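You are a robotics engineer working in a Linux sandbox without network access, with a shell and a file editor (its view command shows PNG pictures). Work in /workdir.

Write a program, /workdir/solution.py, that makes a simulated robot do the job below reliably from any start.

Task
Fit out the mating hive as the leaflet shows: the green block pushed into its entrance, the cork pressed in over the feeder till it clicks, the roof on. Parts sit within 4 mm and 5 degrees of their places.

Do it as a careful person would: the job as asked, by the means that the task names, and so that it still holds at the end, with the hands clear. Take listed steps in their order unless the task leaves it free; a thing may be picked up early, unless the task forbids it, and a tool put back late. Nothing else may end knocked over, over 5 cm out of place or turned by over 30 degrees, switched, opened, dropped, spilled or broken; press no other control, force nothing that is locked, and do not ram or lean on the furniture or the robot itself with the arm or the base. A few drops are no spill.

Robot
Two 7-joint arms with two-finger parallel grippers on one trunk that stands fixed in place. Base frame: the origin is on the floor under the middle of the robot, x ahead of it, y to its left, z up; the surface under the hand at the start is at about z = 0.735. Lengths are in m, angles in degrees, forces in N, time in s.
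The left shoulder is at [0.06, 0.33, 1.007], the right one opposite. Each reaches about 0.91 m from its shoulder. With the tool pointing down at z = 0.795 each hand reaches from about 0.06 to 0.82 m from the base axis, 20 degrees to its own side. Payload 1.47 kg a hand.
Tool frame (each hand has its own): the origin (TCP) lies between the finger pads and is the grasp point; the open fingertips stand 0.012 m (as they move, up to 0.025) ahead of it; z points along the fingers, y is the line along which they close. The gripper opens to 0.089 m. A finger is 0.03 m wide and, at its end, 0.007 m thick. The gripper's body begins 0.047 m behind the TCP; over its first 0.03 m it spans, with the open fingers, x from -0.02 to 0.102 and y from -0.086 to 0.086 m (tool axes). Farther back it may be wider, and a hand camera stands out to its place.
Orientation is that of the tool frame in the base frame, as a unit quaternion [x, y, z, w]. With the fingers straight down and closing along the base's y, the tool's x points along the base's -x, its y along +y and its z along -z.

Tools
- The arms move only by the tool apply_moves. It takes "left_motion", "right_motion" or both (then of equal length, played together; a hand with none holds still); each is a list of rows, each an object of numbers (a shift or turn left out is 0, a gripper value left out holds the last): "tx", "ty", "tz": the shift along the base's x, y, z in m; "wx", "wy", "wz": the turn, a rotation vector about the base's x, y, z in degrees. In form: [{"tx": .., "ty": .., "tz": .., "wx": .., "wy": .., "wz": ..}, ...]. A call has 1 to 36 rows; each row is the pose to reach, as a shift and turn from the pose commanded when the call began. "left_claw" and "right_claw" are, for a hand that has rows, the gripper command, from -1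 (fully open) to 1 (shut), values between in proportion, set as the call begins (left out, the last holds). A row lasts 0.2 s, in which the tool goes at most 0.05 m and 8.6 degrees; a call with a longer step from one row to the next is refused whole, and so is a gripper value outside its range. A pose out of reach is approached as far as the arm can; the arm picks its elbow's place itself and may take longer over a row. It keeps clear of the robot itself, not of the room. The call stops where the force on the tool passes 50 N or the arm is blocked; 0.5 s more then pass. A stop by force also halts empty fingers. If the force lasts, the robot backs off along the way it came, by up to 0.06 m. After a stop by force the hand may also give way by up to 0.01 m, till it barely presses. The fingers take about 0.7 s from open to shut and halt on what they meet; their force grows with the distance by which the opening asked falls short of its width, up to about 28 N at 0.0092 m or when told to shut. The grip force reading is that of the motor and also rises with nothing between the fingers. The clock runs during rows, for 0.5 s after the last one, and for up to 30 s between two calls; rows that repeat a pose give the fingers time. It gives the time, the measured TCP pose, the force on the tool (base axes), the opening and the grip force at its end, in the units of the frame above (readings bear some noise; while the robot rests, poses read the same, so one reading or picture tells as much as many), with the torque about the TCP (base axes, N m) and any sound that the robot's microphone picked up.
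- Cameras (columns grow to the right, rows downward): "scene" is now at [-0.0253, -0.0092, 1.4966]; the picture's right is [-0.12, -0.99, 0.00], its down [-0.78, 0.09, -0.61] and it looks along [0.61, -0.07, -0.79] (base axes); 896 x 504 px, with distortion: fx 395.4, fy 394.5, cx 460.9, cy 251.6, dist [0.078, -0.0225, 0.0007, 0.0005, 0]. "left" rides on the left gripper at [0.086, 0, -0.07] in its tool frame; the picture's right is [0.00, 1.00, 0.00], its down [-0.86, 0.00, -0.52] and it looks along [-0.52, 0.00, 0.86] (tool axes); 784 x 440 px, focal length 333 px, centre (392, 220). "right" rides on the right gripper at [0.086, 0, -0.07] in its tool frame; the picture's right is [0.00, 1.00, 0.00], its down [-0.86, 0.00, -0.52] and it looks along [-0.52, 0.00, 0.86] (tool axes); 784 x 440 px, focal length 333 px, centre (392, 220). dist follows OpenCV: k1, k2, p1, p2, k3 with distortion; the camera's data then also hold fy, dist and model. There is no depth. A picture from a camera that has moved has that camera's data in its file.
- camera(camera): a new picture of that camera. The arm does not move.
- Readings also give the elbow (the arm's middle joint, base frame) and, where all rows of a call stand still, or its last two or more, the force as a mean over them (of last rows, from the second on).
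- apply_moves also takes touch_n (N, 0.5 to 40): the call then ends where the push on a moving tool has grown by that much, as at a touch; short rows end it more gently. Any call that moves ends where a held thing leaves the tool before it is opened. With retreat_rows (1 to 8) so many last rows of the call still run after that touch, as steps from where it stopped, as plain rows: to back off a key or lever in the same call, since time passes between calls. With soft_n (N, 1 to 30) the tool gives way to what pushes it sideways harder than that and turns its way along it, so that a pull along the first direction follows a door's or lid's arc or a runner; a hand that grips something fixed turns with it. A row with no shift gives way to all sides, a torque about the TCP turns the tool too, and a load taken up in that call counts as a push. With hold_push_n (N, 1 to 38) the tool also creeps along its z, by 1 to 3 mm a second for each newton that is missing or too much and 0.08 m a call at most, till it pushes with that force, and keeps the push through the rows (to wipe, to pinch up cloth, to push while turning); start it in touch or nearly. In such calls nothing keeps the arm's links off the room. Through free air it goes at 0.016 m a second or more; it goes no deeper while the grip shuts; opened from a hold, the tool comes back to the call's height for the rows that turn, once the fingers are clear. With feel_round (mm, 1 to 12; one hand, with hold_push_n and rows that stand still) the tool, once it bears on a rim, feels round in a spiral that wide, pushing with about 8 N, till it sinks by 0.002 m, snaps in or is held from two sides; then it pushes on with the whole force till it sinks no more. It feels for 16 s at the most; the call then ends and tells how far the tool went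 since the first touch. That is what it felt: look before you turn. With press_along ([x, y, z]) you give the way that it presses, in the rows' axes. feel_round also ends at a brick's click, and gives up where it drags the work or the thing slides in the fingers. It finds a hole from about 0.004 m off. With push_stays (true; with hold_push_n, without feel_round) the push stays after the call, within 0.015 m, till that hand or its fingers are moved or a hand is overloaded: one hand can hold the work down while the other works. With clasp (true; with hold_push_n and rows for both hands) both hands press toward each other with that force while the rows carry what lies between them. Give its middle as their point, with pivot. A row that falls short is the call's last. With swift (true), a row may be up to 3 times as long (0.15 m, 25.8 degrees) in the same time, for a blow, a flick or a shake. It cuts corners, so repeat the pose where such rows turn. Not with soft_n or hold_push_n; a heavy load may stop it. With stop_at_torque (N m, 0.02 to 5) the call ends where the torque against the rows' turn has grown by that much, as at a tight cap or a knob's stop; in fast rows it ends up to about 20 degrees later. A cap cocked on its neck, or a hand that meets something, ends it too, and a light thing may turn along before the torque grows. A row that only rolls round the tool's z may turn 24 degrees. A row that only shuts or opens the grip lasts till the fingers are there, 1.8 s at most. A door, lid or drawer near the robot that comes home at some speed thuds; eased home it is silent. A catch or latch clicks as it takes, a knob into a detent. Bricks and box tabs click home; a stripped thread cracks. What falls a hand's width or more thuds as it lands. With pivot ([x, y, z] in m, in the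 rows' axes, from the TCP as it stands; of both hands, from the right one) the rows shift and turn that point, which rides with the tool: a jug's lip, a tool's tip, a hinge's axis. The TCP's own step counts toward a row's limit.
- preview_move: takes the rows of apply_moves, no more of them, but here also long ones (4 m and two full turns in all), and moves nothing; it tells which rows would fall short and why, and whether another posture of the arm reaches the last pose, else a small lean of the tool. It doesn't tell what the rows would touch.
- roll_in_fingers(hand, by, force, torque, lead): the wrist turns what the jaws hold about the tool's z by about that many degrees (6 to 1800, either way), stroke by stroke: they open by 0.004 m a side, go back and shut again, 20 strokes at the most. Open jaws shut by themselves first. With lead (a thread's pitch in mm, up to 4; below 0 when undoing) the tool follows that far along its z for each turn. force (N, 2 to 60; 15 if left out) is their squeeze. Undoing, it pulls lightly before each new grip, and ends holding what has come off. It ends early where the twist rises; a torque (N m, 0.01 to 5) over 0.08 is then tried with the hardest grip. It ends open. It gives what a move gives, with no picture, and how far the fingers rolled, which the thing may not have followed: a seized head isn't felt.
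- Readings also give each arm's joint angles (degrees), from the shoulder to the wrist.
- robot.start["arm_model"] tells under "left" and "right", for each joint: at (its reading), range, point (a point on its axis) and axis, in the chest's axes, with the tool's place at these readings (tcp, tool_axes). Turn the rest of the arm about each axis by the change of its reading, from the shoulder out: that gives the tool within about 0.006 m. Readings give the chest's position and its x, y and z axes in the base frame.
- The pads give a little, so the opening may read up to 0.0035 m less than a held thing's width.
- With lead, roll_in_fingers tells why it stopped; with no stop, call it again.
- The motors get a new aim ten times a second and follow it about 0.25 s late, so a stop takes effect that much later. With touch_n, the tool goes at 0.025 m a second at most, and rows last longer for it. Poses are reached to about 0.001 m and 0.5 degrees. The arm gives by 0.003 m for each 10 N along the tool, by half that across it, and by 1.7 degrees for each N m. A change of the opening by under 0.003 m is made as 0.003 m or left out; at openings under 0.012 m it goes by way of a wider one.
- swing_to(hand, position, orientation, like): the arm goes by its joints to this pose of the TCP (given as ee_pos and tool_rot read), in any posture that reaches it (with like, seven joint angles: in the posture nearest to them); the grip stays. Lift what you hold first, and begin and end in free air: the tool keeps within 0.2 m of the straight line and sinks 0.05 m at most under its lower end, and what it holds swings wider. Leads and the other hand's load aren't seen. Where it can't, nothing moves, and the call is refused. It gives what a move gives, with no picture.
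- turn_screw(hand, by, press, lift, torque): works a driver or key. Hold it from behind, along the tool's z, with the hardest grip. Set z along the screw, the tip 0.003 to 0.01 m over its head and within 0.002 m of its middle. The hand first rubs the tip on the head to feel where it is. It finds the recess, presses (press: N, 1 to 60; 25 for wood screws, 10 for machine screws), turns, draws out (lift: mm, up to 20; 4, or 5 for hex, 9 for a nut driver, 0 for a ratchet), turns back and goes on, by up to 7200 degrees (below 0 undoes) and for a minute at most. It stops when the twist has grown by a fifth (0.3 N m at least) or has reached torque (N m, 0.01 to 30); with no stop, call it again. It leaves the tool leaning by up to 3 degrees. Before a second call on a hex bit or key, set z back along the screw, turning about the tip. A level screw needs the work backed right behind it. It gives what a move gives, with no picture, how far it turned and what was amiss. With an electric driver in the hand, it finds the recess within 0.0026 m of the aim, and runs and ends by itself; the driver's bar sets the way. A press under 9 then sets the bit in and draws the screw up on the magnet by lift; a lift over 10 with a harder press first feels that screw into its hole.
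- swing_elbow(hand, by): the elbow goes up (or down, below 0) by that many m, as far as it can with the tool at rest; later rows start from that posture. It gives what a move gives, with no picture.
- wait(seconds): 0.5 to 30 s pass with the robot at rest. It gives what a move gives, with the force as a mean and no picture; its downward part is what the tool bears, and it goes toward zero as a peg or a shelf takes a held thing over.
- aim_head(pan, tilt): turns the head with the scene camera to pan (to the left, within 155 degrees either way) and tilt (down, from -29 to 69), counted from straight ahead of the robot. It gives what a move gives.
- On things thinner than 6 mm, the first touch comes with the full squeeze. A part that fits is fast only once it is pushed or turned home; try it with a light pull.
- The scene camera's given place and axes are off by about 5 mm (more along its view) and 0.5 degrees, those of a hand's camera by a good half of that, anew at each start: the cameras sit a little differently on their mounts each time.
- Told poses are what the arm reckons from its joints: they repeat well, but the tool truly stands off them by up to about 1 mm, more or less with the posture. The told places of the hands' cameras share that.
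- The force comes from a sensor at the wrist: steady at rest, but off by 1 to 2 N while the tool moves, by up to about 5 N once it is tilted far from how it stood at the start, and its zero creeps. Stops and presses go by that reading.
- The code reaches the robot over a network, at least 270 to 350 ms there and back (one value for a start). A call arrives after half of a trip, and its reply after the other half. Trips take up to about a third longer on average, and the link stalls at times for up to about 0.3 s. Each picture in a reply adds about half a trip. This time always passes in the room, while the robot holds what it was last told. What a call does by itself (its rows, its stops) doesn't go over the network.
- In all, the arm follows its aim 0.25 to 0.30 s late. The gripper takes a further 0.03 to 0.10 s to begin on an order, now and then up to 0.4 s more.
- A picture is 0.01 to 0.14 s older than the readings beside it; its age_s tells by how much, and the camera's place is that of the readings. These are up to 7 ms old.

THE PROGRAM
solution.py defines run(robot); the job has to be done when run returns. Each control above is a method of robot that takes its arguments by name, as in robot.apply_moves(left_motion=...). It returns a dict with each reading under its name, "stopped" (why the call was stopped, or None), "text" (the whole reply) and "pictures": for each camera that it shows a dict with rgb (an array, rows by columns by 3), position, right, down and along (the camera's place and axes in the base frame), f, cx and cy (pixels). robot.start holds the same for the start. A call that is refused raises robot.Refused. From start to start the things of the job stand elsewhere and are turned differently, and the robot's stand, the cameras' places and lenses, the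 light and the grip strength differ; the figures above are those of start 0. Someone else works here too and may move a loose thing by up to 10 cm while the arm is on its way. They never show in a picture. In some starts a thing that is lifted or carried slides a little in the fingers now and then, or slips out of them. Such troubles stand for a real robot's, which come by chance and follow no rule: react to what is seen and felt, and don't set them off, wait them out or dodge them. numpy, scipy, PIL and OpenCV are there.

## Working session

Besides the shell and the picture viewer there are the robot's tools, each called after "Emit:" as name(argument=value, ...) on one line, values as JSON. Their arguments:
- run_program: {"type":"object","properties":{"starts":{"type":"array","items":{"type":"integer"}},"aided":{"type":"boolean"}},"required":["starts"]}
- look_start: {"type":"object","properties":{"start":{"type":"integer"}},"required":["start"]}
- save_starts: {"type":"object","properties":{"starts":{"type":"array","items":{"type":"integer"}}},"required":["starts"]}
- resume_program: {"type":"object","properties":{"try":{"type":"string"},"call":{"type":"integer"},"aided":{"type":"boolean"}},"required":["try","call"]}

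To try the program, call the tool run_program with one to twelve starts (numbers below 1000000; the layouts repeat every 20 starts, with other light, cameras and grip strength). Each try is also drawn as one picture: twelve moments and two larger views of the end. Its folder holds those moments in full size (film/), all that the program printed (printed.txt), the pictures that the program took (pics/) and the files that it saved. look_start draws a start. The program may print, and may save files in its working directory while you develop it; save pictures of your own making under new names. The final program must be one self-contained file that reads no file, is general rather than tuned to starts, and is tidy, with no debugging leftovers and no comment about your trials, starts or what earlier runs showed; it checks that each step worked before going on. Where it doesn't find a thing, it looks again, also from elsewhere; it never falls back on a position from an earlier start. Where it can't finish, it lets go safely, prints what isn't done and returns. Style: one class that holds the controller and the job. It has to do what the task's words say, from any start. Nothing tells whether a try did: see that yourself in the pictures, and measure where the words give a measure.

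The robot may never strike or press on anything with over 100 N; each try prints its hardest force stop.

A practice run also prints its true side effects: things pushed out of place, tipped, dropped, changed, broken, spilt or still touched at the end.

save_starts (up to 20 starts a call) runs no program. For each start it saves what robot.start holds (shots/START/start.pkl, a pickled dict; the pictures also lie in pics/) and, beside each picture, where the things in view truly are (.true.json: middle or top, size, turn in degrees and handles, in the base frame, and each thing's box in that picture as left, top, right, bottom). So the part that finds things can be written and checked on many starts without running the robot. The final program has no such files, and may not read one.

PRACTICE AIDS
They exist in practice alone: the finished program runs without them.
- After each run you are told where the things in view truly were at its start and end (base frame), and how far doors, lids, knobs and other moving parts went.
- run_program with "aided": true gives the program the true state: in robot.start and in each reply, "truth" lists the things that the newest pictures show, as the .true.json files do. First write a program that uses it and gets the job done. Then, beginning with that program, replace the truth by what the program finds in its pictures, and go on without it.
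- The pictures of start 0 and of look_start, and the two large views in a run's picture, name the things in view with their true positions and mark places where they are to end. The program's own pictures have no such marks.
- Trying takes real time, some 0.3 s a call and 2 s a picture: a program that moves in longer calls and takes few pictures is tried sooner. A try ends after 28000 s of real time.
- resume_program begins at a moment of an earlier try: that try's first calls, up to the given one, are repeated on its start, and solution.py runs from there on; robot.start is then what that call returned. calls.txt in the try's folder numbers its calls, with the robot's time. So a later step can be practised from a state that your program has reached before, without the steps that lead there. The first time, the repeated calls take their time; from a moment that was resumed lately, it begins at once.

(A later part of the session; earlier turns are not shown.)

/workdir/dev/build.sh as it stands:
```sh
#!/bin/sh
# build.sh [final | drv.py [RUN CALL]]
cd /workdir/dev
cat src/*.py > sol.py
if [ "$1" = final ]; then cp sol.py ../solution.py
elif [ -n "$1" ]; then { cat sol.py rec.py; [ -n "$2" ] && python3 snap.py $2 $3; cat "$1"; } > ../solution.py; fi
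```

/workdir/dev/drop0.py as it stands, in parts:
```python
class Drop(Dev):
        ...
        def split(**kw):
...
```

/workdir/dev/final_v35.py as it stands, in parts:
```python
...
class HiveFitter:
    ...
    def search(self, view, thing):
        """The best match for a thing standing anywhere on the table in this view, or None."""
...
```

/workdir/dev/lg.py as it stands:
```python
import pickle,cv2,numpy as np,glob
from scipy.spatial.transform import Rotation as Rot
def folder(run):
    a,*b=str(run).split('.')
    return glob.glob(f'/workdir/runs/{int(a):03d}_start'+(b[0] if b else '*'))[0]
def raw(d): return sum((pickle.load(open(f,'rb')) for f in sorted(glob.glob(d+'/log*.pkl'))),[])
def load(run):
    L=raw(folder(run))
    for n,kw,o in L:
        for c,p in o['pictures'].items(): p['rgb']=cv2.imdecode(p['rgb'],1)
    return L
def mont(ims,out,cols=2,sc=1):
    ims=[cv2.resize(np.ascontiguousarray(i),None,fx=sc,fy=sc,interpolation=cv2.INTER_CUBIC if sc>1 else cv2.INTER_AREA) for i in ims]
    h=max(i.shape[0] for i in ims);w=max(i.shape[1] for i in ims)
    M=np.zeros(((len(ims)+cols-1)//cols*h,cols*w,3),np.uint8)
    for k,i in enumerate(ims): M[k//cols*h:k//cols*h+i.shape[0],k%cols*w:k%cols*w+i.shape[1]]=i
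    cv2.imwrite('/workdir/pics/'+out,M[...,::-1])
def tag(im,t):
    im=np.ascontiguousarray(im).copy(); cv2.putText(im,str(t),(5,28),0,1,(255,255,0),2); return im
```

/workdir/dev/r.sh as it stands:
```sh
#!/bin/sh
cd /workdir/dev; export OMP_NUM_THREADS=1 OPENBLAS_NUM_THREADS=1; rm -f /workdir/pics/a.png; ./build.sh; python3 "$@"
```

Emit:
run_program(starts=[88,89,90,91,92,93,94,95,96,97,98,99])

```text
start 88: the program ran to its end; ended at 547 s after 223 calls; force stops 0; side effects: none; picture: runs/035_start88/film.png
truly, at the start (base frame, m): hive box middle [0.519, -0.103, 0.798], turned -82.0 degrees; wax frame middle [0.53, 0.244, 0.801], turned -90.0 degrees; wax frame middle [0.53, 0.202, 0.801], turned -90.0 degrees; wax frame middle [0.53, 0.16, 0.801], turned -90.0 degrees; wax frame middle [0.53, 0.118, 0.801], turned -90.0 degrees; queen excluder middle [0.53, 0.072, 0.796], turned -90.0 degrees; feeder tub middle [0.668, 0.305, 0.786], turned 122.0 degrees; entrance block middle [0.379, 0.146, 0.746], turned 43.0 degrees; crown board middle [0.326, -0.168, 0.747], turned -98.0 degrees; hive roof middle [0.481, -0.454, 0.776], turned -143.0 degrees; cork middle [0.336, 0.04, 0.747], turned -8.0 degrees
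truly, at the end (base frame, m): hive box middle [0.516, -0.101, 0.798], turned -82.0 degrees; feeder tub middle [0.547, -0.176, 0.798], turned 98.0 degrees; entrance block middle [0.461, -0.074, 0.758], turned -82.0 degrees; crown board middle [0.536, -0.099, 0.865], turned -82.0 degrees; hive roof middle [0.535, -0.099, 0.888], turned 98.0 degrees; cork middle [0.546, -0.175, 0.865], turned -93.0 degrees

start 89: the program ran to its end; ended at 569 s after 239 calls; force stops 0; side effects: none; picture: runs/035_start89/film.png
truly, at the start (base frame, m): hive box middle [0.458, -0.287, 0.798], turned -97.0 degrees; wax frame middle [0.48, 0.144, 0.801], turned -90.0 degrees; wax frame middle [0.48, 0.102, 0.801], turned -90.0 degrees; wax frame middle [0.48, 0.06, 0.801], turned -90.0 degrees; wax frame middle [0.48, 0.018, 0.801], turned -90.0 degrees; queen excluder middle [0.48, -0.028, 0.796], turned -90.0 degrees; feeder tub middle [0.333, 0.175, 0.786], turned 153.0 degrees; entrance block middle [0.363, -0.038, 0.746], turned 80.0 degrees; crown board middle [0.268, -0.24, 0.747], turned -84.0 degrees; hive roof middle [0.596, -0.559, 0.776], turned -18.0 degrees; cork middle [0.301, 0.085, 0.747], turned -108.0 degrees; hive leaflet middle [0.714, -0.184, 0.868], turned -102.0 degrees
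truly, at the end (base frame, m): hive box middle [0.459, -0.284, 0.798], turned -97.0 degrees; entrance block middle [0.413, -0.244, 0.758], turned -97.0 degrees; crown board middle [0.479, -0.286, 0.865], turned -98.0 degrees; hive roof middle [0.478, -0.285, 0.888], turned 82.0 degrees

start 90: the program ran to its end; ended at 604 s after 247 calls; force stops 0; side effects: none; picture: runs/035_start90/film.png
truly, at the start (base frame, m): hive box middle [0.489, -0.181, 0.798], turned -94.0 degrees; wax frame middle [0.48, 0.194, 0.801], turned -90.0 degrees; wax frame middle [0.48, 0.152, 0.801], turned -90.0 degrees; wax frame middle [0.48, 0.11, 0.801], turned -90.0 degrees; wax frame middle [0.48, 0.068, 0.801], turned -90.0 degrees; queen excluder middle [0.48, 0.022, 0.796], turned -90.0 degrees; feeder tub middle [0.298, 0.225, 0.786], turned -1.0 degrees; entrance block middle [0.327, 0.076, 0.746], turned 157.0 degrees; crown board middle [0.289, -0.204, 0.747], turned -102.0 degrees; hive roof middle [0.418, -0.461, 0.776], turned 6.0 degrees; cork middle [0.333, -0.052, 0.747], turned -156.0 degrees
truly, at the end (base frame, m): hive box middle [0.488, -0.18, 0.798], turned -94.0 degrees; feeder tub middle [0.503, -0.257, 0.798], turned 86.0 degrees; entrance block middle [0.439, -0.141, 0.758], turned -94.0 degrees; crown board middle [0.508, -0.182, 0.865], turned -94.0 degrees; hive roof middle [0.507, -0.183, 0.888], turned -94.0 degrees; cork middle [0.503, -0.258, 0.865], turned 110.0 degrees

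start 91: the program ran to its end; ended at 596 s after 240 calls; force stops 0; side effects: none; picture: runs/035_start91/film.png
truly, at the start (base frame, m): hive box middle [0.556, -0.23, 0.798], turned 91.0 degrees; wax frame middle [0.58, 0.144, 0.801], turned -90.0 degrees; wax frame middle [0.58, 0.102, 0.801], turned -90.0 degrees; wax frame middle [0.58, 0.06, 0.801], turned -90.0 degrees; wax frame middle [0.58, 0.018, 0.801], turned -90.0 degrees; queen excluder middle [0.58, -0.028, 0.796], turned -90.0 degrees; feeder tub middle [0.446, 0.212, 0.786], turned 45.0 degrees; entrance block middle [0.437, 0.089, 0.746], turned 148.0 degrees; crown board middle [0.385, -0.26, 0.747], turned -92.0 degrees; hive roof middle [0.521, -0.559, 0.776], turned -133.0 degrees; cork middle [0.46, 0.017, 0.747], turned 174.0 degrees
truly, at the end (base frame, m): hive box middle [0.554, -0.23, 0.798], turned 90.0 degrees; wax frame middle [0.533, -0.211, 0.803], turned -89.0 degrees; wax frame middle [0.535, -0.245, 0.803], turned -90.0 degrees; wax frame middle [0.534, -0.279, 0.803], turned -90.0 degrees; wax frame middle [0.535, -0.313, 0.803], turned -90.0 degrees; queen excluder middle [0.534, -0.185, 0.798], turned -90.0 degrees; feeder tub middle [0.533, -0.154, 0.798], turned 90.0 degrees; entrance block middle [0.605, -0.265, 0.758], turned 91.0 degrees; crown board middle [0.535, -0.231, 0.865], turned 90.0 degrees; hive roof middle [0.535, -0.23, 0.888], turned -90.0 degrees; cork middle [0.534, -0.154, 0.865], turned 14.0 degrees

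start 92: the program ran to its end; ended at 497 s after 206 calls; force stops 0; side effects: none; picture: runs/035_start92/film.png
truly, at the start (base frame, m): hive box middle [0.475, -0.211, 0.798], turned -82.0 degrees; wax frame middle [0.48, 0.144, 0.801], turned -90.0 degrees; wax frame middle [0.48, 0.102, 0.801], turned -90.0 degrees; wax frame middle [0.48, 0.06, 0.801], turned -90.0 degrees; wax frame middle [0.48, 0.018, 0.801], turned -90.0 degrees; queen excluder middle [0.48, -0.028, 0.796], turned -90.0 degrees; feeder tub middle [0.268, 0.162, 0.786], turned -93.0 degrees; entrance block middle [0.265, -0.01, 0.746], turned 175.0 degrees; crown board middle [0.273, -0.265, 0.747], turned -95.0 degrees; hive roof middle [0.436, -0.66, 0.776], turned 1.0 degrees; cork middle [0.341, 0.044, 0.747], turned 6.0 degrees; hive leaflet middle [0.716, -0.216, 0.868], turned -87.0 degrees
truly, at the end (base frame, m): hive box middle [0.476, -0.211, 0.798], turned -82.0 degrees; feeder tub middle [0.507, -0.285, 0.798], turned 99.0 degrees; entrance block middle [0.42, -0.184, 0.758], turned -82.0 degrees; crown board middle [0.495, -0.208, 0.865], turned -82.0 degrees; hive roof middle [0.494, -0.207, 0.888], turned 98.0 degrees; cork middle [0.506, -0.284, 0.865], turned -128.0 degrees

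start 93: the program ran to its end; ended at 544 s after 225 calls; force stops 0; side effects: none; picture: runs/035_start93/film.png
truly, at the start (base frame, m): hive box middle [0.545, -0.095, 0.798], turned -97.0 degrees; wax frame middle [0.58, 0.244, 0.801], turned -90.0 degrees; wax frame middle [0.58, 0.202, 0.801], turned -90.0 degrees; wax frame middle [0.58, 0.16, 0.801], turned -90.0 degrees; wax frame middle [0.58, 0.118, 0.801], turned -90.0 degrees; queen excluder middle [0.58, 0.072, 0.796], turned -90.0 degrees; feeder tub middle [0.604, 0.366, 0.786], turned 47.0 degrees; entrance block middle [0.395, 0.026, 0.746], turned 26.0 degrees; crown board middle [0.374, -0.186, 0.747], turned -88.0 degrees; hive roof middle [0.591, -0.459, 0.776], turned 90.0 degrees; cork middle [0.353, 0.137, 0.747], turned -40.0 degrees
truly, at the end (base frame, m): hive box middle [0.546, -0.091, 0.798], turned -96.0 degrees; wax frame middle [0.576, -0.011, 0.803], turned -97.0 degrees; wax frame middle [0.571, -0.045, 0.803], turned -97.0 degrees; wax frame middle [0.567, -0.078, 0.803], turned -97.0 degrees; wax frame middle [0.563, -0.112, 0.803], turned -97.0 degrees; queen excluder middle [0.561, -0.137, 0.798], turned -96.0 degrees; feeder tub middle [0.557, -0.17, 0.798], turned -96.0 degrees; entrance block middle [0.499, -0.051, 0.758], turned -96.0 degrees; crown board middle [0.566, -0.093, 0.865], turned -97.0 degrees; hive roof middle [0.566, -0.093, 0.888], turned -96.0 degrees

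start 94: the program ran to its end; ended at 515 s after 210 calls; force stops 0; side effects: none; picture: runs/035_start94/film.png
truly, at the start (base frame, m): hive box middle [0.514, -0.186, 0.798], turned 80.0 degrees; wax frame middle [0.53, 0.244, 0.801], turned -90.0 degrees; wax frame middle [0.53, 0.202, 0.801], turned -90.0 degrees; wax frame middle [0.53, 0.16, 0.801], turned -90.0 degrees; wax frame middle [0.53, 0.118, 0.801], turned -90.0 degrees; queen excluder middle [0.53, 0.072, 0.796], turned -90.0 degrees; feeder tub middle [0.36, 0.267, 0.786], turned -119.0 degrees; entrance block middle [0.407, 0.129, 0.746], turned -56.0 degrees; crown board middle [0.325, -0.178, 0.747], turned -92.0 degrees; hive roof middle [0.597, -0.549, 0.776], turned -169.0 degrees; cork middle [0.588, 0.003, 0.747], turned 171.0 degrees; hive leaflet middle [0.757, -0.101, 0.868], turned -93.0 degrees
truly, at the end (base frame, m): hive box middle [0.513, -0.187, 0.798], turned 80.0 degrees; crown board middle [0.494, -0.185, 0.865], turned 80.0 degrees; hive roof middle [0.494, -0.186, 0.888], turned 80.0 degrees; cork middle [0.508, -0.109, 0.865], turned 113.0 degrees

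start 95: the program ran to its end; ended at 502 s after 214 calls; force stops 0; side effects: none; picture: runs/035_start95/film.png
truly, at the start (base frame, m): hive box middle [0.541, -0.203, 0.798], turned 89.0 degrees; wax frame middle [0.53, 0.144, 0.801], turned -90.0 degrees; wax frame middle [0.53, 0.102, 0.801], turned -90.0 degrees; wax frame middle [0.53, 0.06, 0.801], turned -90.0 degrees; wax frame middle [0.53, 0.018, 0.801], turned -90.0 degrees; queen excluder middle [0.53, -0.028, 0.796], turned -90.0 degrees; feeder tub middle [0.324, 0.189, 0.786], turned 36.0 degrees; entrance block middle [0.324, -0.056, 0.746], turned 74.0 degrees; crown board middle [0.333, -0.222, 0.747], turned 100.0 degrees; hive roof middle [0.419, -0.492, 0.776], turned -8.0 degrees; cork middle [0.412, 0.021, 0.747], turned -171.0 degrees; hive leaflet middle [0.793, -0.258, 0.868], turned -94.0 degrees
truly, at the end (base frame, m): hive box middle [0.538, -0.212, 0.798], turned 74.0 degrees; wax frame middle [0.524, -0.189, 0.803], turned -106.0 degrees; wax frame middle [0.514, -0.222, 0.803], turned -106.0 degrees; wax frame middle [0.505, -0.254, 0.803], turned -107.0 degrees; wax frame middle [0.496, -0.287, 0.803], turned -106.0 degrees; queen excluder middle [0.531, -0.163, 0.798], turned -106.0 degrees; feeder tub middle [0.54, -0.132, 0.798], turned 73.0 degrees; entrance block middle [0.577, -0.26, 0.758], turned 73.0 degrees; crown board middle [0.519, -0.207, 0.865], turned 74.0 degrees; hive roof middle [0.518, -0.208, 0.888], turned 73.0 degrees

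start 96: the program ran to its end; ended at 563 s after 234 calls; force stops 0; side effects: none; picture: runs/035_start96/film.png
truly, at the start (base frame, m): hive box middle [0.577, -0.115, 0.798], turned -180.0 degrees; wax frame middle [0.58, 0.194, 0.801], turned -90.0 degrees; wax frame middle [0.58, 0.152, 0.801], turned -90.0 degrees; wax frame middle [0.58, 0.11, 0.801], turned -90.0 degrees; wax frame middle [0.58, 0.068, 0.801], turned -90.0 degrees; queen excluder middle [0.58, 0.022, 0.796], turned -90.0 degrees; feeder tub middle [0.407, 0.288, 0.786], turned -8.0 degrees; entrance block middle [0.499, 0.282, 0.746], turned 11.0 degrees; crown board middle [0.36, -0.193, 0.747], turned -91.0 degrees; hive roof middle [0.538, -0.484, 0.776], turned 78.0 degrees; cork middle [0.473, 0.168, 0.747], turned -89.0 degrees; hive leaflet middle [0.828, -0.208, 0.868], turned -84.0 degrees
truly, at the end (base frame, m): hive box middle [0.587, -0.167, 0.798], turned 153.0 degrees; crown board middle [0.578, -0.185, 0.865], turned 152.0 degrees; hive roof middle [0.578, -0.187, 0.888], turned 153.0 degrees; cork middle [0.51, -0.15, 0.865], turned -106.0 degrees

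start 97: the program ran to its end; ended at 510 s after 206 calls; force stops 0; side effects: none; picture: runs/035_start97/film.png
truly, at the start (base frame, m): hive box middle [0.484, -0.295, 0.798], turned -81.0 degrees; wax frame middle [0.48, 0.144, 0.801], turned -90.0 degrees; wax frame middle [0.48, 0.102, 0.801], turned -90.0 degrees; wax frame middle [0.48, 0.06, 0.801], turned -90.0 degrees; wax frame middle [0.48, 0.018, 0.801], turned -90.0 degrees; queen excluder middle [0.48, -0.028, 0.796], turned -90.0 degrees; feeder tub middle [0.305, 0.141, 0.786], turned -172.0 degrees; entrance block middle [0.334, -0.076, 0.746], turned 158.0 degrees; crown board middle [0.282, -0.282, 0.747], turned -101.0 degrees; hive roof middle [0.402, -0.638, 0.776], turned 4.0 degrees; cork middle [0.259, 0.036, 0.747], turned 109.0 degrees
truly, at the end (base frame, m): hive box middle [0.485, -0.294, 0.798], turned -81.0 degrees; wax frame middle [0.497, -0.242, 0.803], turned -80.0 degrees; wax frame middle [0.502, -0.276, 0.803], turned -80.0 degrees; wax frame middle [0.508, -0.31, 0.803], turned -81.0 degrees; queen excluder middle [0.512, -0.336, 0.798], turned -81.0 degrees; entrance block middle [0.429, -0.268, 0.758], turned -81.0 degrees; crown board middle [0.505, -0.291, 0.865], turned -81.0 degrees; hive roof middle [0.504, -0.29, 0.888], turned -81.0 degrees

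start 98: the program ran to its end; ended at 494 s after 205 calls; force stops 0; side effects: none; picture: runs/035_start98/film.png
truly, at the start (base frame, m): hive box middle [0.46, -0.132, 0.798], turned -89.0 degrees; wax frame middle [0.48, 0.194, 0.801], turned -90.0 degrees; wax frame middle [0.48, 0.152, 0.801], turned -90.0 degrees; wax frame middle [0.48, 0.11, 0.801], turned -90.0 degrees; wax frame middle [0.48, 0.068, 0.801], turned -90.0 degrees; queen excluder middle [0.48, 0.022, 0.796], turned -90.0 degrees; feeder tub middle [0.268, 0.187, 0.786], turned -138.0 degrees; entrance block middle [0.528, 0.275, 0.746], turned 138.0 degrees; crown board middle [0.268, -0.184, 0.747], turned -91.0 degrees; hive roof middle [0.453, -0.491, 0.776], turned 41.0 degrees; cork middle [0.344, 0.022, 0.747], turned 95.0 degrees; hive leaflet middle [0.735, -0.282, 0.868], turned -89.0 degrees
truly, at the end (base frame, m): hive box middle [0.461, -0.133, 0.798], turned -89.0 degrees; feeder tub middle [0.483, -0.209, 0.798], turned 92.0 degrees; entrance block middle [0.409, -0.1, 0.758], turned -89.0 degrees; crown board middle [0.48, -0.133, 0.865], turned -89.0 degrees; hive roof middle [0.48, -0.133, 0.888], turned -89.0 degrees; cork middle [0.482, -0.21, 0.865], turned 8.0 degrees

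start 99: the program ran to its end; ended at 873 s after 255 calls; force stops 0; side effects: none; picture: runs/035_start99/film.png
truly, at the start (base frame, m): hive box middle [0.534, -0.173, 0.798], turned -84.0 degrees; wax frame middle [0.53, 0.244, 0.801], turned -90.0 degrees; wax frame middle [0.53, 0.202, 0.801], turned -90.0 degrees; wax frame middle [0.53, 0.16, 0.801], turned -90.0 degrees; wax frame middle [0.53, 0.118, 0.801], turned -90.0 degrees; queen excluder middle [0.53, 0.072, 0.796], turned -90.0 degrees; feeder tub middle [0.365, 0.217, 0.786], turned -21.0 degrees; entrance block middle [0.344, 0.081, 0.746], turned -12.0 degrees; crown board middle [0.324, -0.139, 0.747], turned -93.0 degrees; hive roof middle [0.43, -0.434, 0.776], turned -19.0 degrees; cork middle [0.618, -0.014, 0.747], turned 90.0 degrees; hive leaflet middle [0.805, -0.153, 0.868], turned -87.0 degrees
truly, at the end (base frame, m): hive box middle [0.535, -0.173, 0.798], turned -83.0 degrees; wax frame middle [0.53, 0.244, 0.801], turned -90.0 degrees; wax frame middle [0.53, 0.202, 0.801], turned -90.0 degrees; wax frame middle [0.535, 0.16, 0.801], turned -90.0 degrees; wax frame middle [0.53, 0.118, 0.801], turned -90.0 degrees; queen excluder middle [0.56, -0.214, 0.798], turned -84.0 degrees; feeder tub middle [0.425, 0.193, 0.764], turned 0.0 degrees; entrance block middle [0.48, -0.143, 0.758], turned -84.0 degrees; crown board middle [0.324, -0.139, 0.747], turned -93.0 degrees; hive roof middle [0.43, -0.434, 0.776], turned -19.0 degrees; cork middle [0.618, -0.014, 0.747], turned 90.0 degrees
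Stopped: there is no room to fit the feeder. Not fitted: feeder, frame 1, frame 2, frame 3, frame 4, board, cork, roof.
```

```bash
cd /workdir/runs/035_start99 && ls . pics | tr '\n' ' ' | cut -c1-1500; echo; cat printed.txt; sed -n 1,400p calls.txt | cut -c1-170 | sed -n 50,110p; cmp /workdir/solution.py /workdir/dev/final_v35.py && echo same
```

```text
.: calls.txt film film.png pics printed.txt solution.py  pics: 000_left.json 000_left.png 000_right.json 000_right.png 000_scene.json 000_scene.png 007_scene.json 007_scene.png 009_left.json 009_left.png 012_left.json 012_left.png 016_right.json 016_right.png 018_right.json 018_right.png 023_left.json 023_left.png 035_scene.json 035_scene.png 037_left.json 037_left.png 040_left.json 040_left.png 044_right.json 044_right.png 046_right.json 046_right.png 050_left.json 050_left.png 053_left.json 053_left.png 055_left.json 055_left.png 059_right.json 059_right.png 068_right.json 068_right.png 079_right.json 079_right.png 089_right.json 089_right.png 101_left.json 101_left.png 109_left.json 109_left.png 113_left.json 113_left.png 124_left.json 124_left.png 128_right.json 128_right.png 138_scene.json 138_scene.png 140_left.json 140_left.png 142_left.json 142_left.png 145_right.json 145_right.png 147_right.json 147_right.png 151_left.json 151_left.png 153_left.json 153_left.png 155_left.json 155_left.png 159_right.json 159_right.png 165_right.json 165_right.png 175_right.json 175_right.png 180_right.json 180_right.png 188_scene.json 188_scene.png 190_left.json 190_left.png 192_left.json 192_left.png 195_right.json 195_right.png 197_right.json 197_right.png 201_left.json 201_left.png 203_left.json 203_left.png 205_left.json 205_left.png 207_left.json 207_left.png 218_scene.json 218_scene.png 220_left.json 220_left.png 222_left.json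 222_left.png 225_right.json 225_right.png 227_right.

Stopped: there is no room to fit the feeder. Not fitted: feeder, frame 1, frame 2, frame 3, frame 4, board, cork, roof.
50 176.1 s apply_moves
51 176.5 s camera
52 177.9 s apply_moves
53 184.3 s apply_moves
54 186.5 s apply_moves
55 187.8 s apply_moves
56 189.4 s apply_moves
57 191.7 s apply_moves
58 200.6 s apply_moves
59 202.0 s apply_moves
60 202.4 s camera
61 204.3 s apply_moves
62 210.3 s apply_moves
63 213.8 s apply_moves
64 215.8 s apply_moves
65 218.4 s apply_moves
66 224.2 s apply_moves
67 225.5 s apply_moves
68 225.9 s camera
69 227.1 s apply_moves
70 233.6 s apply_moves
71 236.2 s apply_moves
72 237.6 s apply_moves
73 239.2 s apply_moves
74 241.5 s apply_moves
75 246.9 s apply_moves
76 249.8 s swing_to
77 254.0 s apply_moves
78 254.4 s camera
79 256.2 s apply_moves
80 262.9 s apply_moves
81 264.9 s apply_moves
82 267.4 s apply_moves
83 273.1 s apply_moves
84 274.2 s apply_moves
85 274.5 s camera
86 276.2 s apply_moves
87 282.1 s apply_moves
88 282.4 s camera
89 283.9 s apply_moves
90 286.2 s apply_moves
91 287.4 s apply_moves
92 289.2 s apply_moves
93 292.4 s apply_moves
94 293.7 s apply_moves
95 295.3 s apply_moves
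96 297.4 s apply_moves
97 299.1 s apply_moves
98 299.5 s camera
99 305.6 s apply_moves
100 306.7 s apply_moves
101 311.4 s apply_moves
102 311.7 s camera
103 313.8 s apply_moves
104 316.8 s apply_moves
105 318.3 s apply_moves
106 320.1 s apply_moves
107 321.7 s apply_moves
108 327.1 s apply_moves
109 331.9 s swing_to
110 332.3 s camera
same
```

View /workdir/runs/035_start99/film.png

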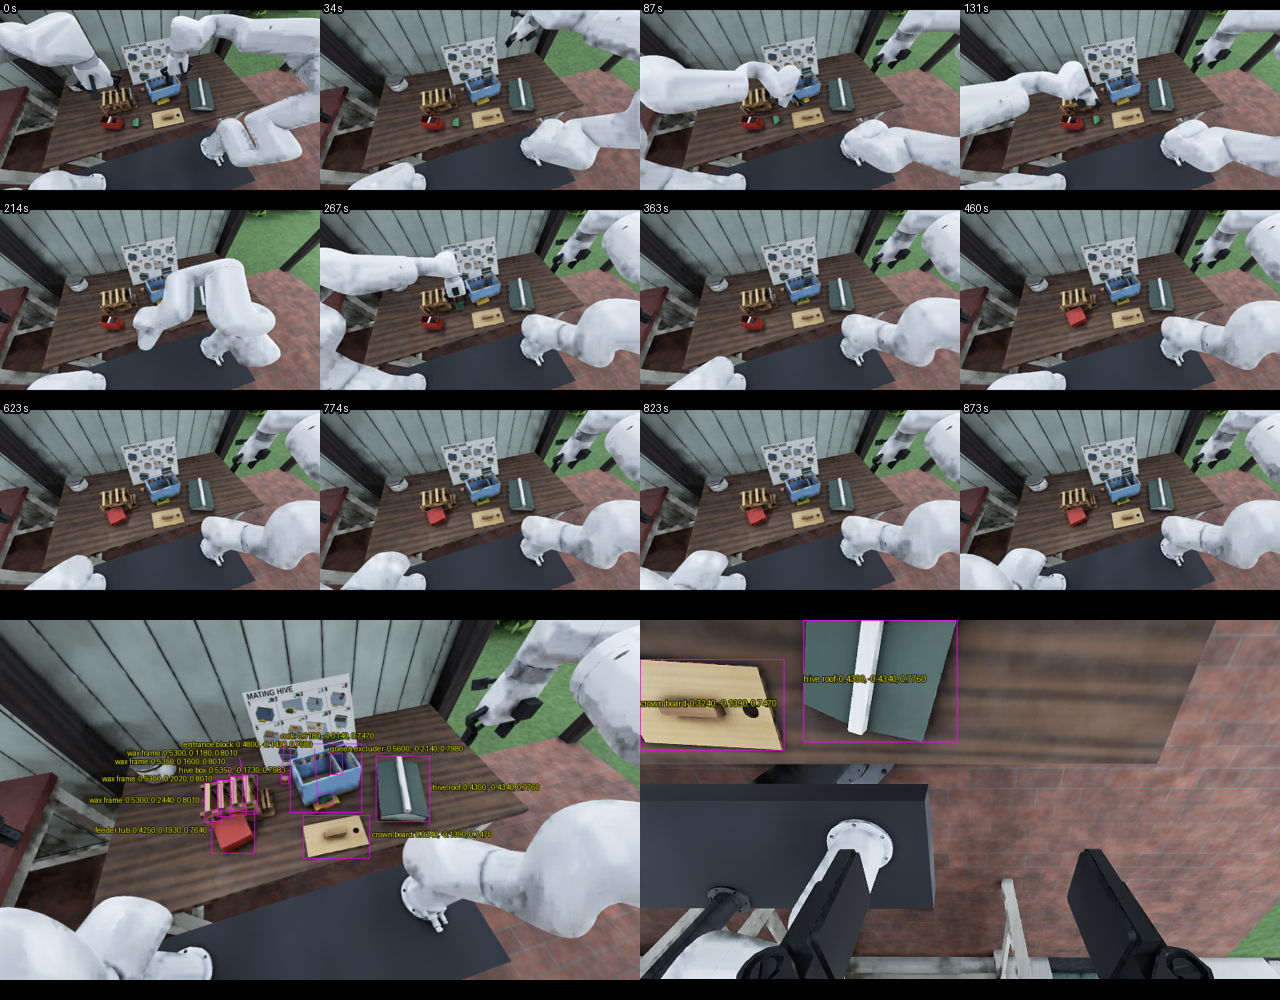

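```bash
cd /workdir/dev && sed -n 111,260p ../runs/035_start99/calls.txt | awk '{printf "%s:%s:%s ", $1,$2,substr($4,1,3)}'; ls ../runs/035_start99/pics/*.png | xargs -n1 basename | tr '\n' ' ' | tail -c 500; cat ../runs/035_start99/pics/201_left.json; cat > x.py <<'EOF'
from lg import *
d='/workdir/runs/035_start99/pics/'
ims=[tag(cv2.imread(d+n+'.png')[...,::-1],n) for n in ('180_right','190_left','201_left','203_left','205_left','207_left')]
mont(ims,'a.png',2,0.85)
EOF
./r.sh x.py
```

```text
111:335.3:app 112:335.7:cam 113:337.5:app 114:337.9:cam 115:341.9:app 116:344.2:app 117:344.5:cam 118:347.1:app 119:347.5:cam 120:363.3:app 121:368.5:app 122:368.9:cam 123:372.5:app 124:372.8:cam 125:376.5:app 126:376.8:cam 127:389.4:app 128:394.9:app 129:395.3:cam 130:398.1:app 131:401.5:app 132:402.9:app 133:405.4:app 134:408.7:app 135:409.1:cam 136:411.3:app 137:412.4:app 138:420.5:app 139:422.0:app 140:423.6:app 141:425.4:app 142:426.8:app 143:429.7:app 144:430.0:cam 145:434.0:app 146:437.9:swi 147:443.3:app 148:443.6:cam 149:445.6:app 150:449.2:app 151:450.7:app 152:452.5:app 153:454.2:app 154:460.0:app 155:460.4:cam 156:463.8:app 157:464.2:cam 158:466.8:app 159:467.2:cam 160:471.2:app 161:473.4:app 162:473.8:cam 163:475.6:app 164:475.9:cam 165:492.8:app 166:498.1:app 167:498.5:cam 168:502.1:app 169:502.5:cam 170:506.1:app 171:506.4:cam 172:517.8:app 173:518.2:cam 174:520.0:app 175:525.9:app 176:529.4:app 177:530.9:app 178:532.3:app 179:533.8:app 180:537.0:app 181:540.2:app 182:542.8:swi 183:543.2:cam 184:546.3:app 185:546.7:cam 186:549.3:app 187:549.7:cam 188:553.7:app 189:556.7:app 190:557.0:cam 191:559.6:app 192:560.0:cam 193:576.1:app 194:581.3:app 195:581.7:cam 196:585.3:app 197:585.6:cam 198:589.3:app 199:589.8:cam 200:622.8:app 201:623.2:cam 202:626.4:app 203:626.8:cam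 204:629.4:app 205:629.7:cam 206:633.7:app 207:636.0:app 208:636.3:cam 209:638.9:app 210:639.2:cam 211:672.7:app 212:673.0:cam 213:676.0:app 214:676.4:cam 215:679.0:app 216:679.4:cam 217:683.4:app 218:686.4:app 219:686.7:cam 220:689.4:app 221:689.7:cam 222:723.1:app 223:723.5:cam 224:727.3:app 225:727.6:cam 226:730.2:app 227:730.6:cam 228:734.6:app 229:737.6:app 230:738.0:cam 231:739.8:app 232:740.2:cam 233:773.6:app 234:773.9:cam 235:777.0:app 236:777.3:cam 237:779.9:app 238:780.2:cam 239:784.3:app 240:786.5:app 241:786.8:cam 242:789.5:app 243:789.9:cam 244:823.2:app 245:823.6:cam 246:826.8:app 247:827.2:cam 248:829.8:app 249:830.1:cam 250:834.1:app 251:837.2:app 252:837.5:cam 253:839.5:app 254:839.8:cam 255:872.4:app  201_left.png 203_left.png 205_left.png 207_left.png 218_scene.png 220_left.png 222_left.png 225_right.png 227_right.png 231_left.png 233_left.png 235_left.png 238_scene.png 240_left.png 242_left.png 245_right.png 247_right.png 250_scene.png 252_left.png 254_left.png 257_right.png 259_right.png 262_scene.png 264_left.png 266_left.png 269_right.png 271_right.png 274_scene.png 276_left.png 278_left.png 281_right.png 283_right.png 286_scene.png 288_left.png 290_left.png 293_right.png 295_right.png {"position": [0.3738, 0.118, 1.0728], "right": [-0.8656, 0.5008, 0.0018], "down": [0.4277, 0.7375, 0.5226], "along": [0.2604, 0.4531, -0.8526], "f": 333.0, "cx": 392.0, "cy": 220.0, "age_s": 0.035}
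```

View /workdir/pics/a.png

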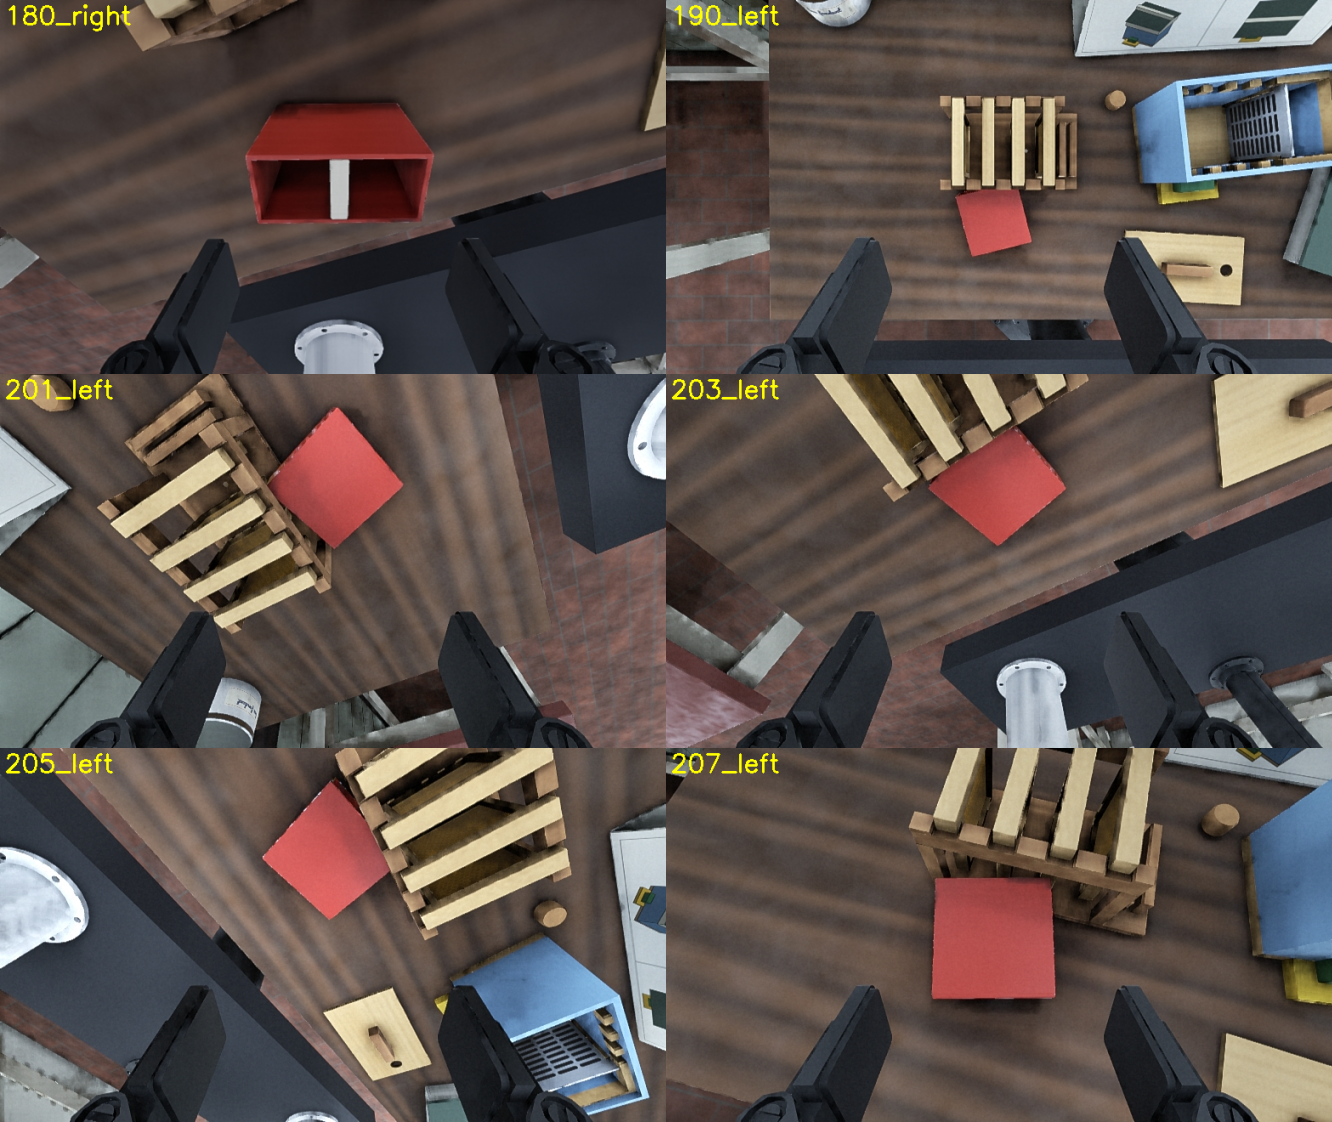

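```bash
cd /workdir/dev
cat > x.py <<'EOF'
import glob,re,os
from collections import defaultdict
R=defaultdict(list);n=0;ns=0
for d in sorted(glob.glob('/workdir/runs/0*')):
    b=os.path.basename(d)
    if int(b[:3]) not in (14,17,18,26,27,29,34): continue
    L=open(d+'/dev.txt').read().split('\n');n+=1;had=0
    for i,l in enumerate(L):
        m=re.search(r'SETBACK (\d+) the (\w+).* slipped',l)
        if not m: continue
        had=1;res='?'
        for l2 in L[i+1:i+8]:
            p=re.search(r'PIN.*\] \[(\S+) (\S+) (\S+) .*slant (\d+)',l2)
            if p: res=f'z{float(p.group(3)):.0f}s{p.group(4)}';break
            if 'PLAN' in l2: break
        R[m.group(2)].append(f'{int(b[:3])}.{b.split("start")[1]}:{res}')
    ns+=had
print(n,ns)
for k,v in R.items(): print(k,len(v),' '.join(v))
EOF
python3 x.py; cat drop.py; cat dropbuild.sh; cat snap.py
```

```text
68 24
feeder 3 14.0:? 14.0:? 18.7:z790s90
frame 22 14.0:? 14.6:? 17.8:z900s31 18.17:z743s89 18.17:z743s89 18.17:z851s0 18.17:z867s85 18.17:z742s89 18.17:z750s110 18.17:z743s112 18.19:z864s3 18.7:z853s0 18.9:z796s81 18.9:z848s0 18.9:z830s0 26.50:z830s0 26.50:? 26.51:z849s1 27.53:z813s39 27.57:z850s0 29.67:z865s5 34.86:z851s0
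excluder 11 17.0:z745s180 17.14:z847s0 18.13:z909s46 18.17:z748s84 18.19:z838s6 18.7:z893s51 18.9:z886s53 26.47:z850s0 26.51:z848s0 34.87:z848s0 34.87:z849s0
block 11 17.8:z755s179 18.17:z734s1 18.19:z735s1 18.7:z735s1 26.50:z756s179 26.51:z746s1 27.53:z756s178 27.54:z757s179 29.64:z773s90 29.65:z757s165 29.67:z758s177
board 5 18.13:z735s1 18.19:z741s6 18.7:z735s0 27.58:z735s0 27.63:z734s0
cork 3 18.19:z734s1 18.9:z733s2 27.53:z733s5
roof 8 18.7:? 18.9:z812s153 27.53:z734s0 27.61:z735s0 27.61:z734s0 27.63:z734s0 29.64:z735s0 29.67:z734s0

_S=Setback
class Setback(RuntimeError):
    def __init__(s,m):
        super().__init__(m); m and say('!! SETBACK',len(_R.log)-1,m)
class Dev(HiveFitter):
    def n(s): return f'{len(s.robot.log)-1} t{s.robot.t:.0f}'
    def survey(s,*a,**k):
        t0=_tm.process_time();super().survey(*a,**k)
        say(s.n(),'survey cpu %.0f'%(_tm.process_time()-t0),'; '.join(f'{t.name} {versus(s.robot,t)}' for t in s.things.values() if not t.base))
    def plan(s,part):
        t0=_tm.process_time();p=super().plan(part)
        say(s.n(),'PLAN',part.name,':',p.thing.name,p.hand.side,'lean %.0f cost %.1f'%(lean(p.grip.tool),p.cost),'' if p.spot is None else 'to '+six(p.spot),'cpu %.0f'%(_tm.process_time()-t0))
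        return p
    def confirm(s,view,thing):
        r=super().confirm(view,thing);s.robot.last=r;return r
    def observe(s,view,thing):
        old=thing.pose;super().observe(view,thing);r=s.robot.last
        say('  ',s.n(),'obs',thing.name,'moved %.1f %.1f'%apart(old,thing.pose),'SEARCHED' if not r else 'sh %.2f col %.2f n %d'%(r.share,r.colour,r.count),versus(s.robot,thing))
    def observe_held(s,view,hand):
        old=hand.grasp;super().observe_held(view,hand)
        say('  ',s.n(),'held',six(inv(hand.grasp)@old),'w%.1f'%hand.opening,versus(s.robot,hand.holds))
    def pin_down(s,part,views,point):
        t0=_tm.process_time();p=super().pin_down(part,views,point)
        say('  ',s.n(),'PIN',part.name,point,None if p is None else six(p)+' slant %.0f '%slant(p)+versus(s.robot,changed(part,pose=p)),'cpu %.0f'%(_tm.process_time()-t0));return p
    def take(s,hand,thing,grip):
        r=super().take(hand,thing,grip);say('  ',s.n(),'took' if r else 'REPLAN','w%.1f'%hand.opening,hand.force);return r
    def let_go(s,hand):
        say('  ',s.n(),'let go at',six(inv(s.hive.pose)@hand.holds.pose) if s.hive.pose is not None else '',hand.force);super().let_go(hand)
    def inspect(s,hand,part,*a):
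        p=super().inspect(hand,part,*a);say('  ',s.n(),'inspect',six(p),versus(s.robot,part),'| hive',versus(s.robot,s.hive));return p
def run(robot):
    global _R
    np.set_printoptions(suppress=True, linewidth=170,precision=1)
    _R=robot=Rec(robot)
    try:
        J=globals().get('Drop',Dev)(robot)
        if 'SNAP' in globals(): restore(J,SNAP); J.take_in(robot.start)
        robot.job=J
        if 'SNAP' in globals(): J.parts=J.parts
        J.run(); say(J.n(),'END' if all(p.fitted for p in J.parts) else 'GAVE UP')
    except Exception:
        say(_tb.format_exc()[-900:]); print('failed')
    finally: robot.save()

class Drop(Dev):
    """opens the fingers once at a random moment of a carry"""
    def __init__(s,robot):
        super().__init__(robot);s.dropped=[]
        s.rng=np.random.default_rng(SALT+int(np.asarray(robot.start['pictures']['scene']['rgb'],int).sum()%100000) if robot.start.get('pictures') else SALT)
        s.pending=None
    def take(s,hand,thing,grip):
        r=super().take(hand,thing,grip)
        if r and thing.seats and thing.name not in s.dropped:
            s.dropped.append(thing.name)
            if s.rng.random()<CHANCE.get(thing.name[:5],0): s.pending=s.rng.random()*1.15-0.15
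        return r
    def travel(s,hand,goal,opening=None):
        if s.pending is None or not hand.holds: return super().travel(hand,goal,opening)
        share,s.pending=s.pending,None
        s.rise(hand)
        R=s.robot;real=R.apply_moves
        def split(**kw):
            del R.apply_moves
            key=hand.side+'_motion';rows=kw[key];k=max(0,int(share*len(rows)))
            P=[np.eye(4)]+[pose([r[c] for c in('tx','ty','tz')],[r[c] for c in('wx','wy','wz')]) for r in rows]
            if k: real(**{key:rows[:k]})
            rest=[dict(zip(('tx','ty','tz','wx','wy','wz'),np.r_[(p-P[k])[:3,3],turn_of(p@inv(P[k]))].tolist())) for p in P[k+1:k+4]]
            real(**{key:rest,hand.side+'_claw':float(1-2*min(hand.grip.width+12,OPEN)/OPEN)})
            o=dict(real(**{key:[dict(tx=0)]*3,hand.side+'_claw':1.0}));o['stopped']='the held thing left the tool'
            say('   DROPPED',hand.holds.name,'row',k,'of',len(rows));return o
        R.apply_moves=split
        super().travel(hand,goal,opening)
    def install(s,part):
        try: super().install(part)
        except Setback as e:
            say('!! SETBACK GIVE UP',part.name,e)
            for h in s.hands: s.clear_off(h)
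SALT=1
CHANCE=dict(block=.4,exclu=1,feede=.6,frame=.4,board=.6,cork=.6,roof=.6)
#!/bin/sh
# dropbuild.sh SALT "dict(...)" [RUN CALL]
cd /workdir/dev
{ cat drv.py drop0.py; echo "SALT=$1"; echo "CHANCE=$2"; } > drop.py; ./build.sh drop.py $3 $4
import sys,glob,pickle,base64,zlib
from lg import folder
print('SNAP =',base64.b64encode(zlib.compress(pickle.load(open(folder(sys.argv[1])+'/snaps.pkl','rb'))[int(sys.argv[2])])))
```

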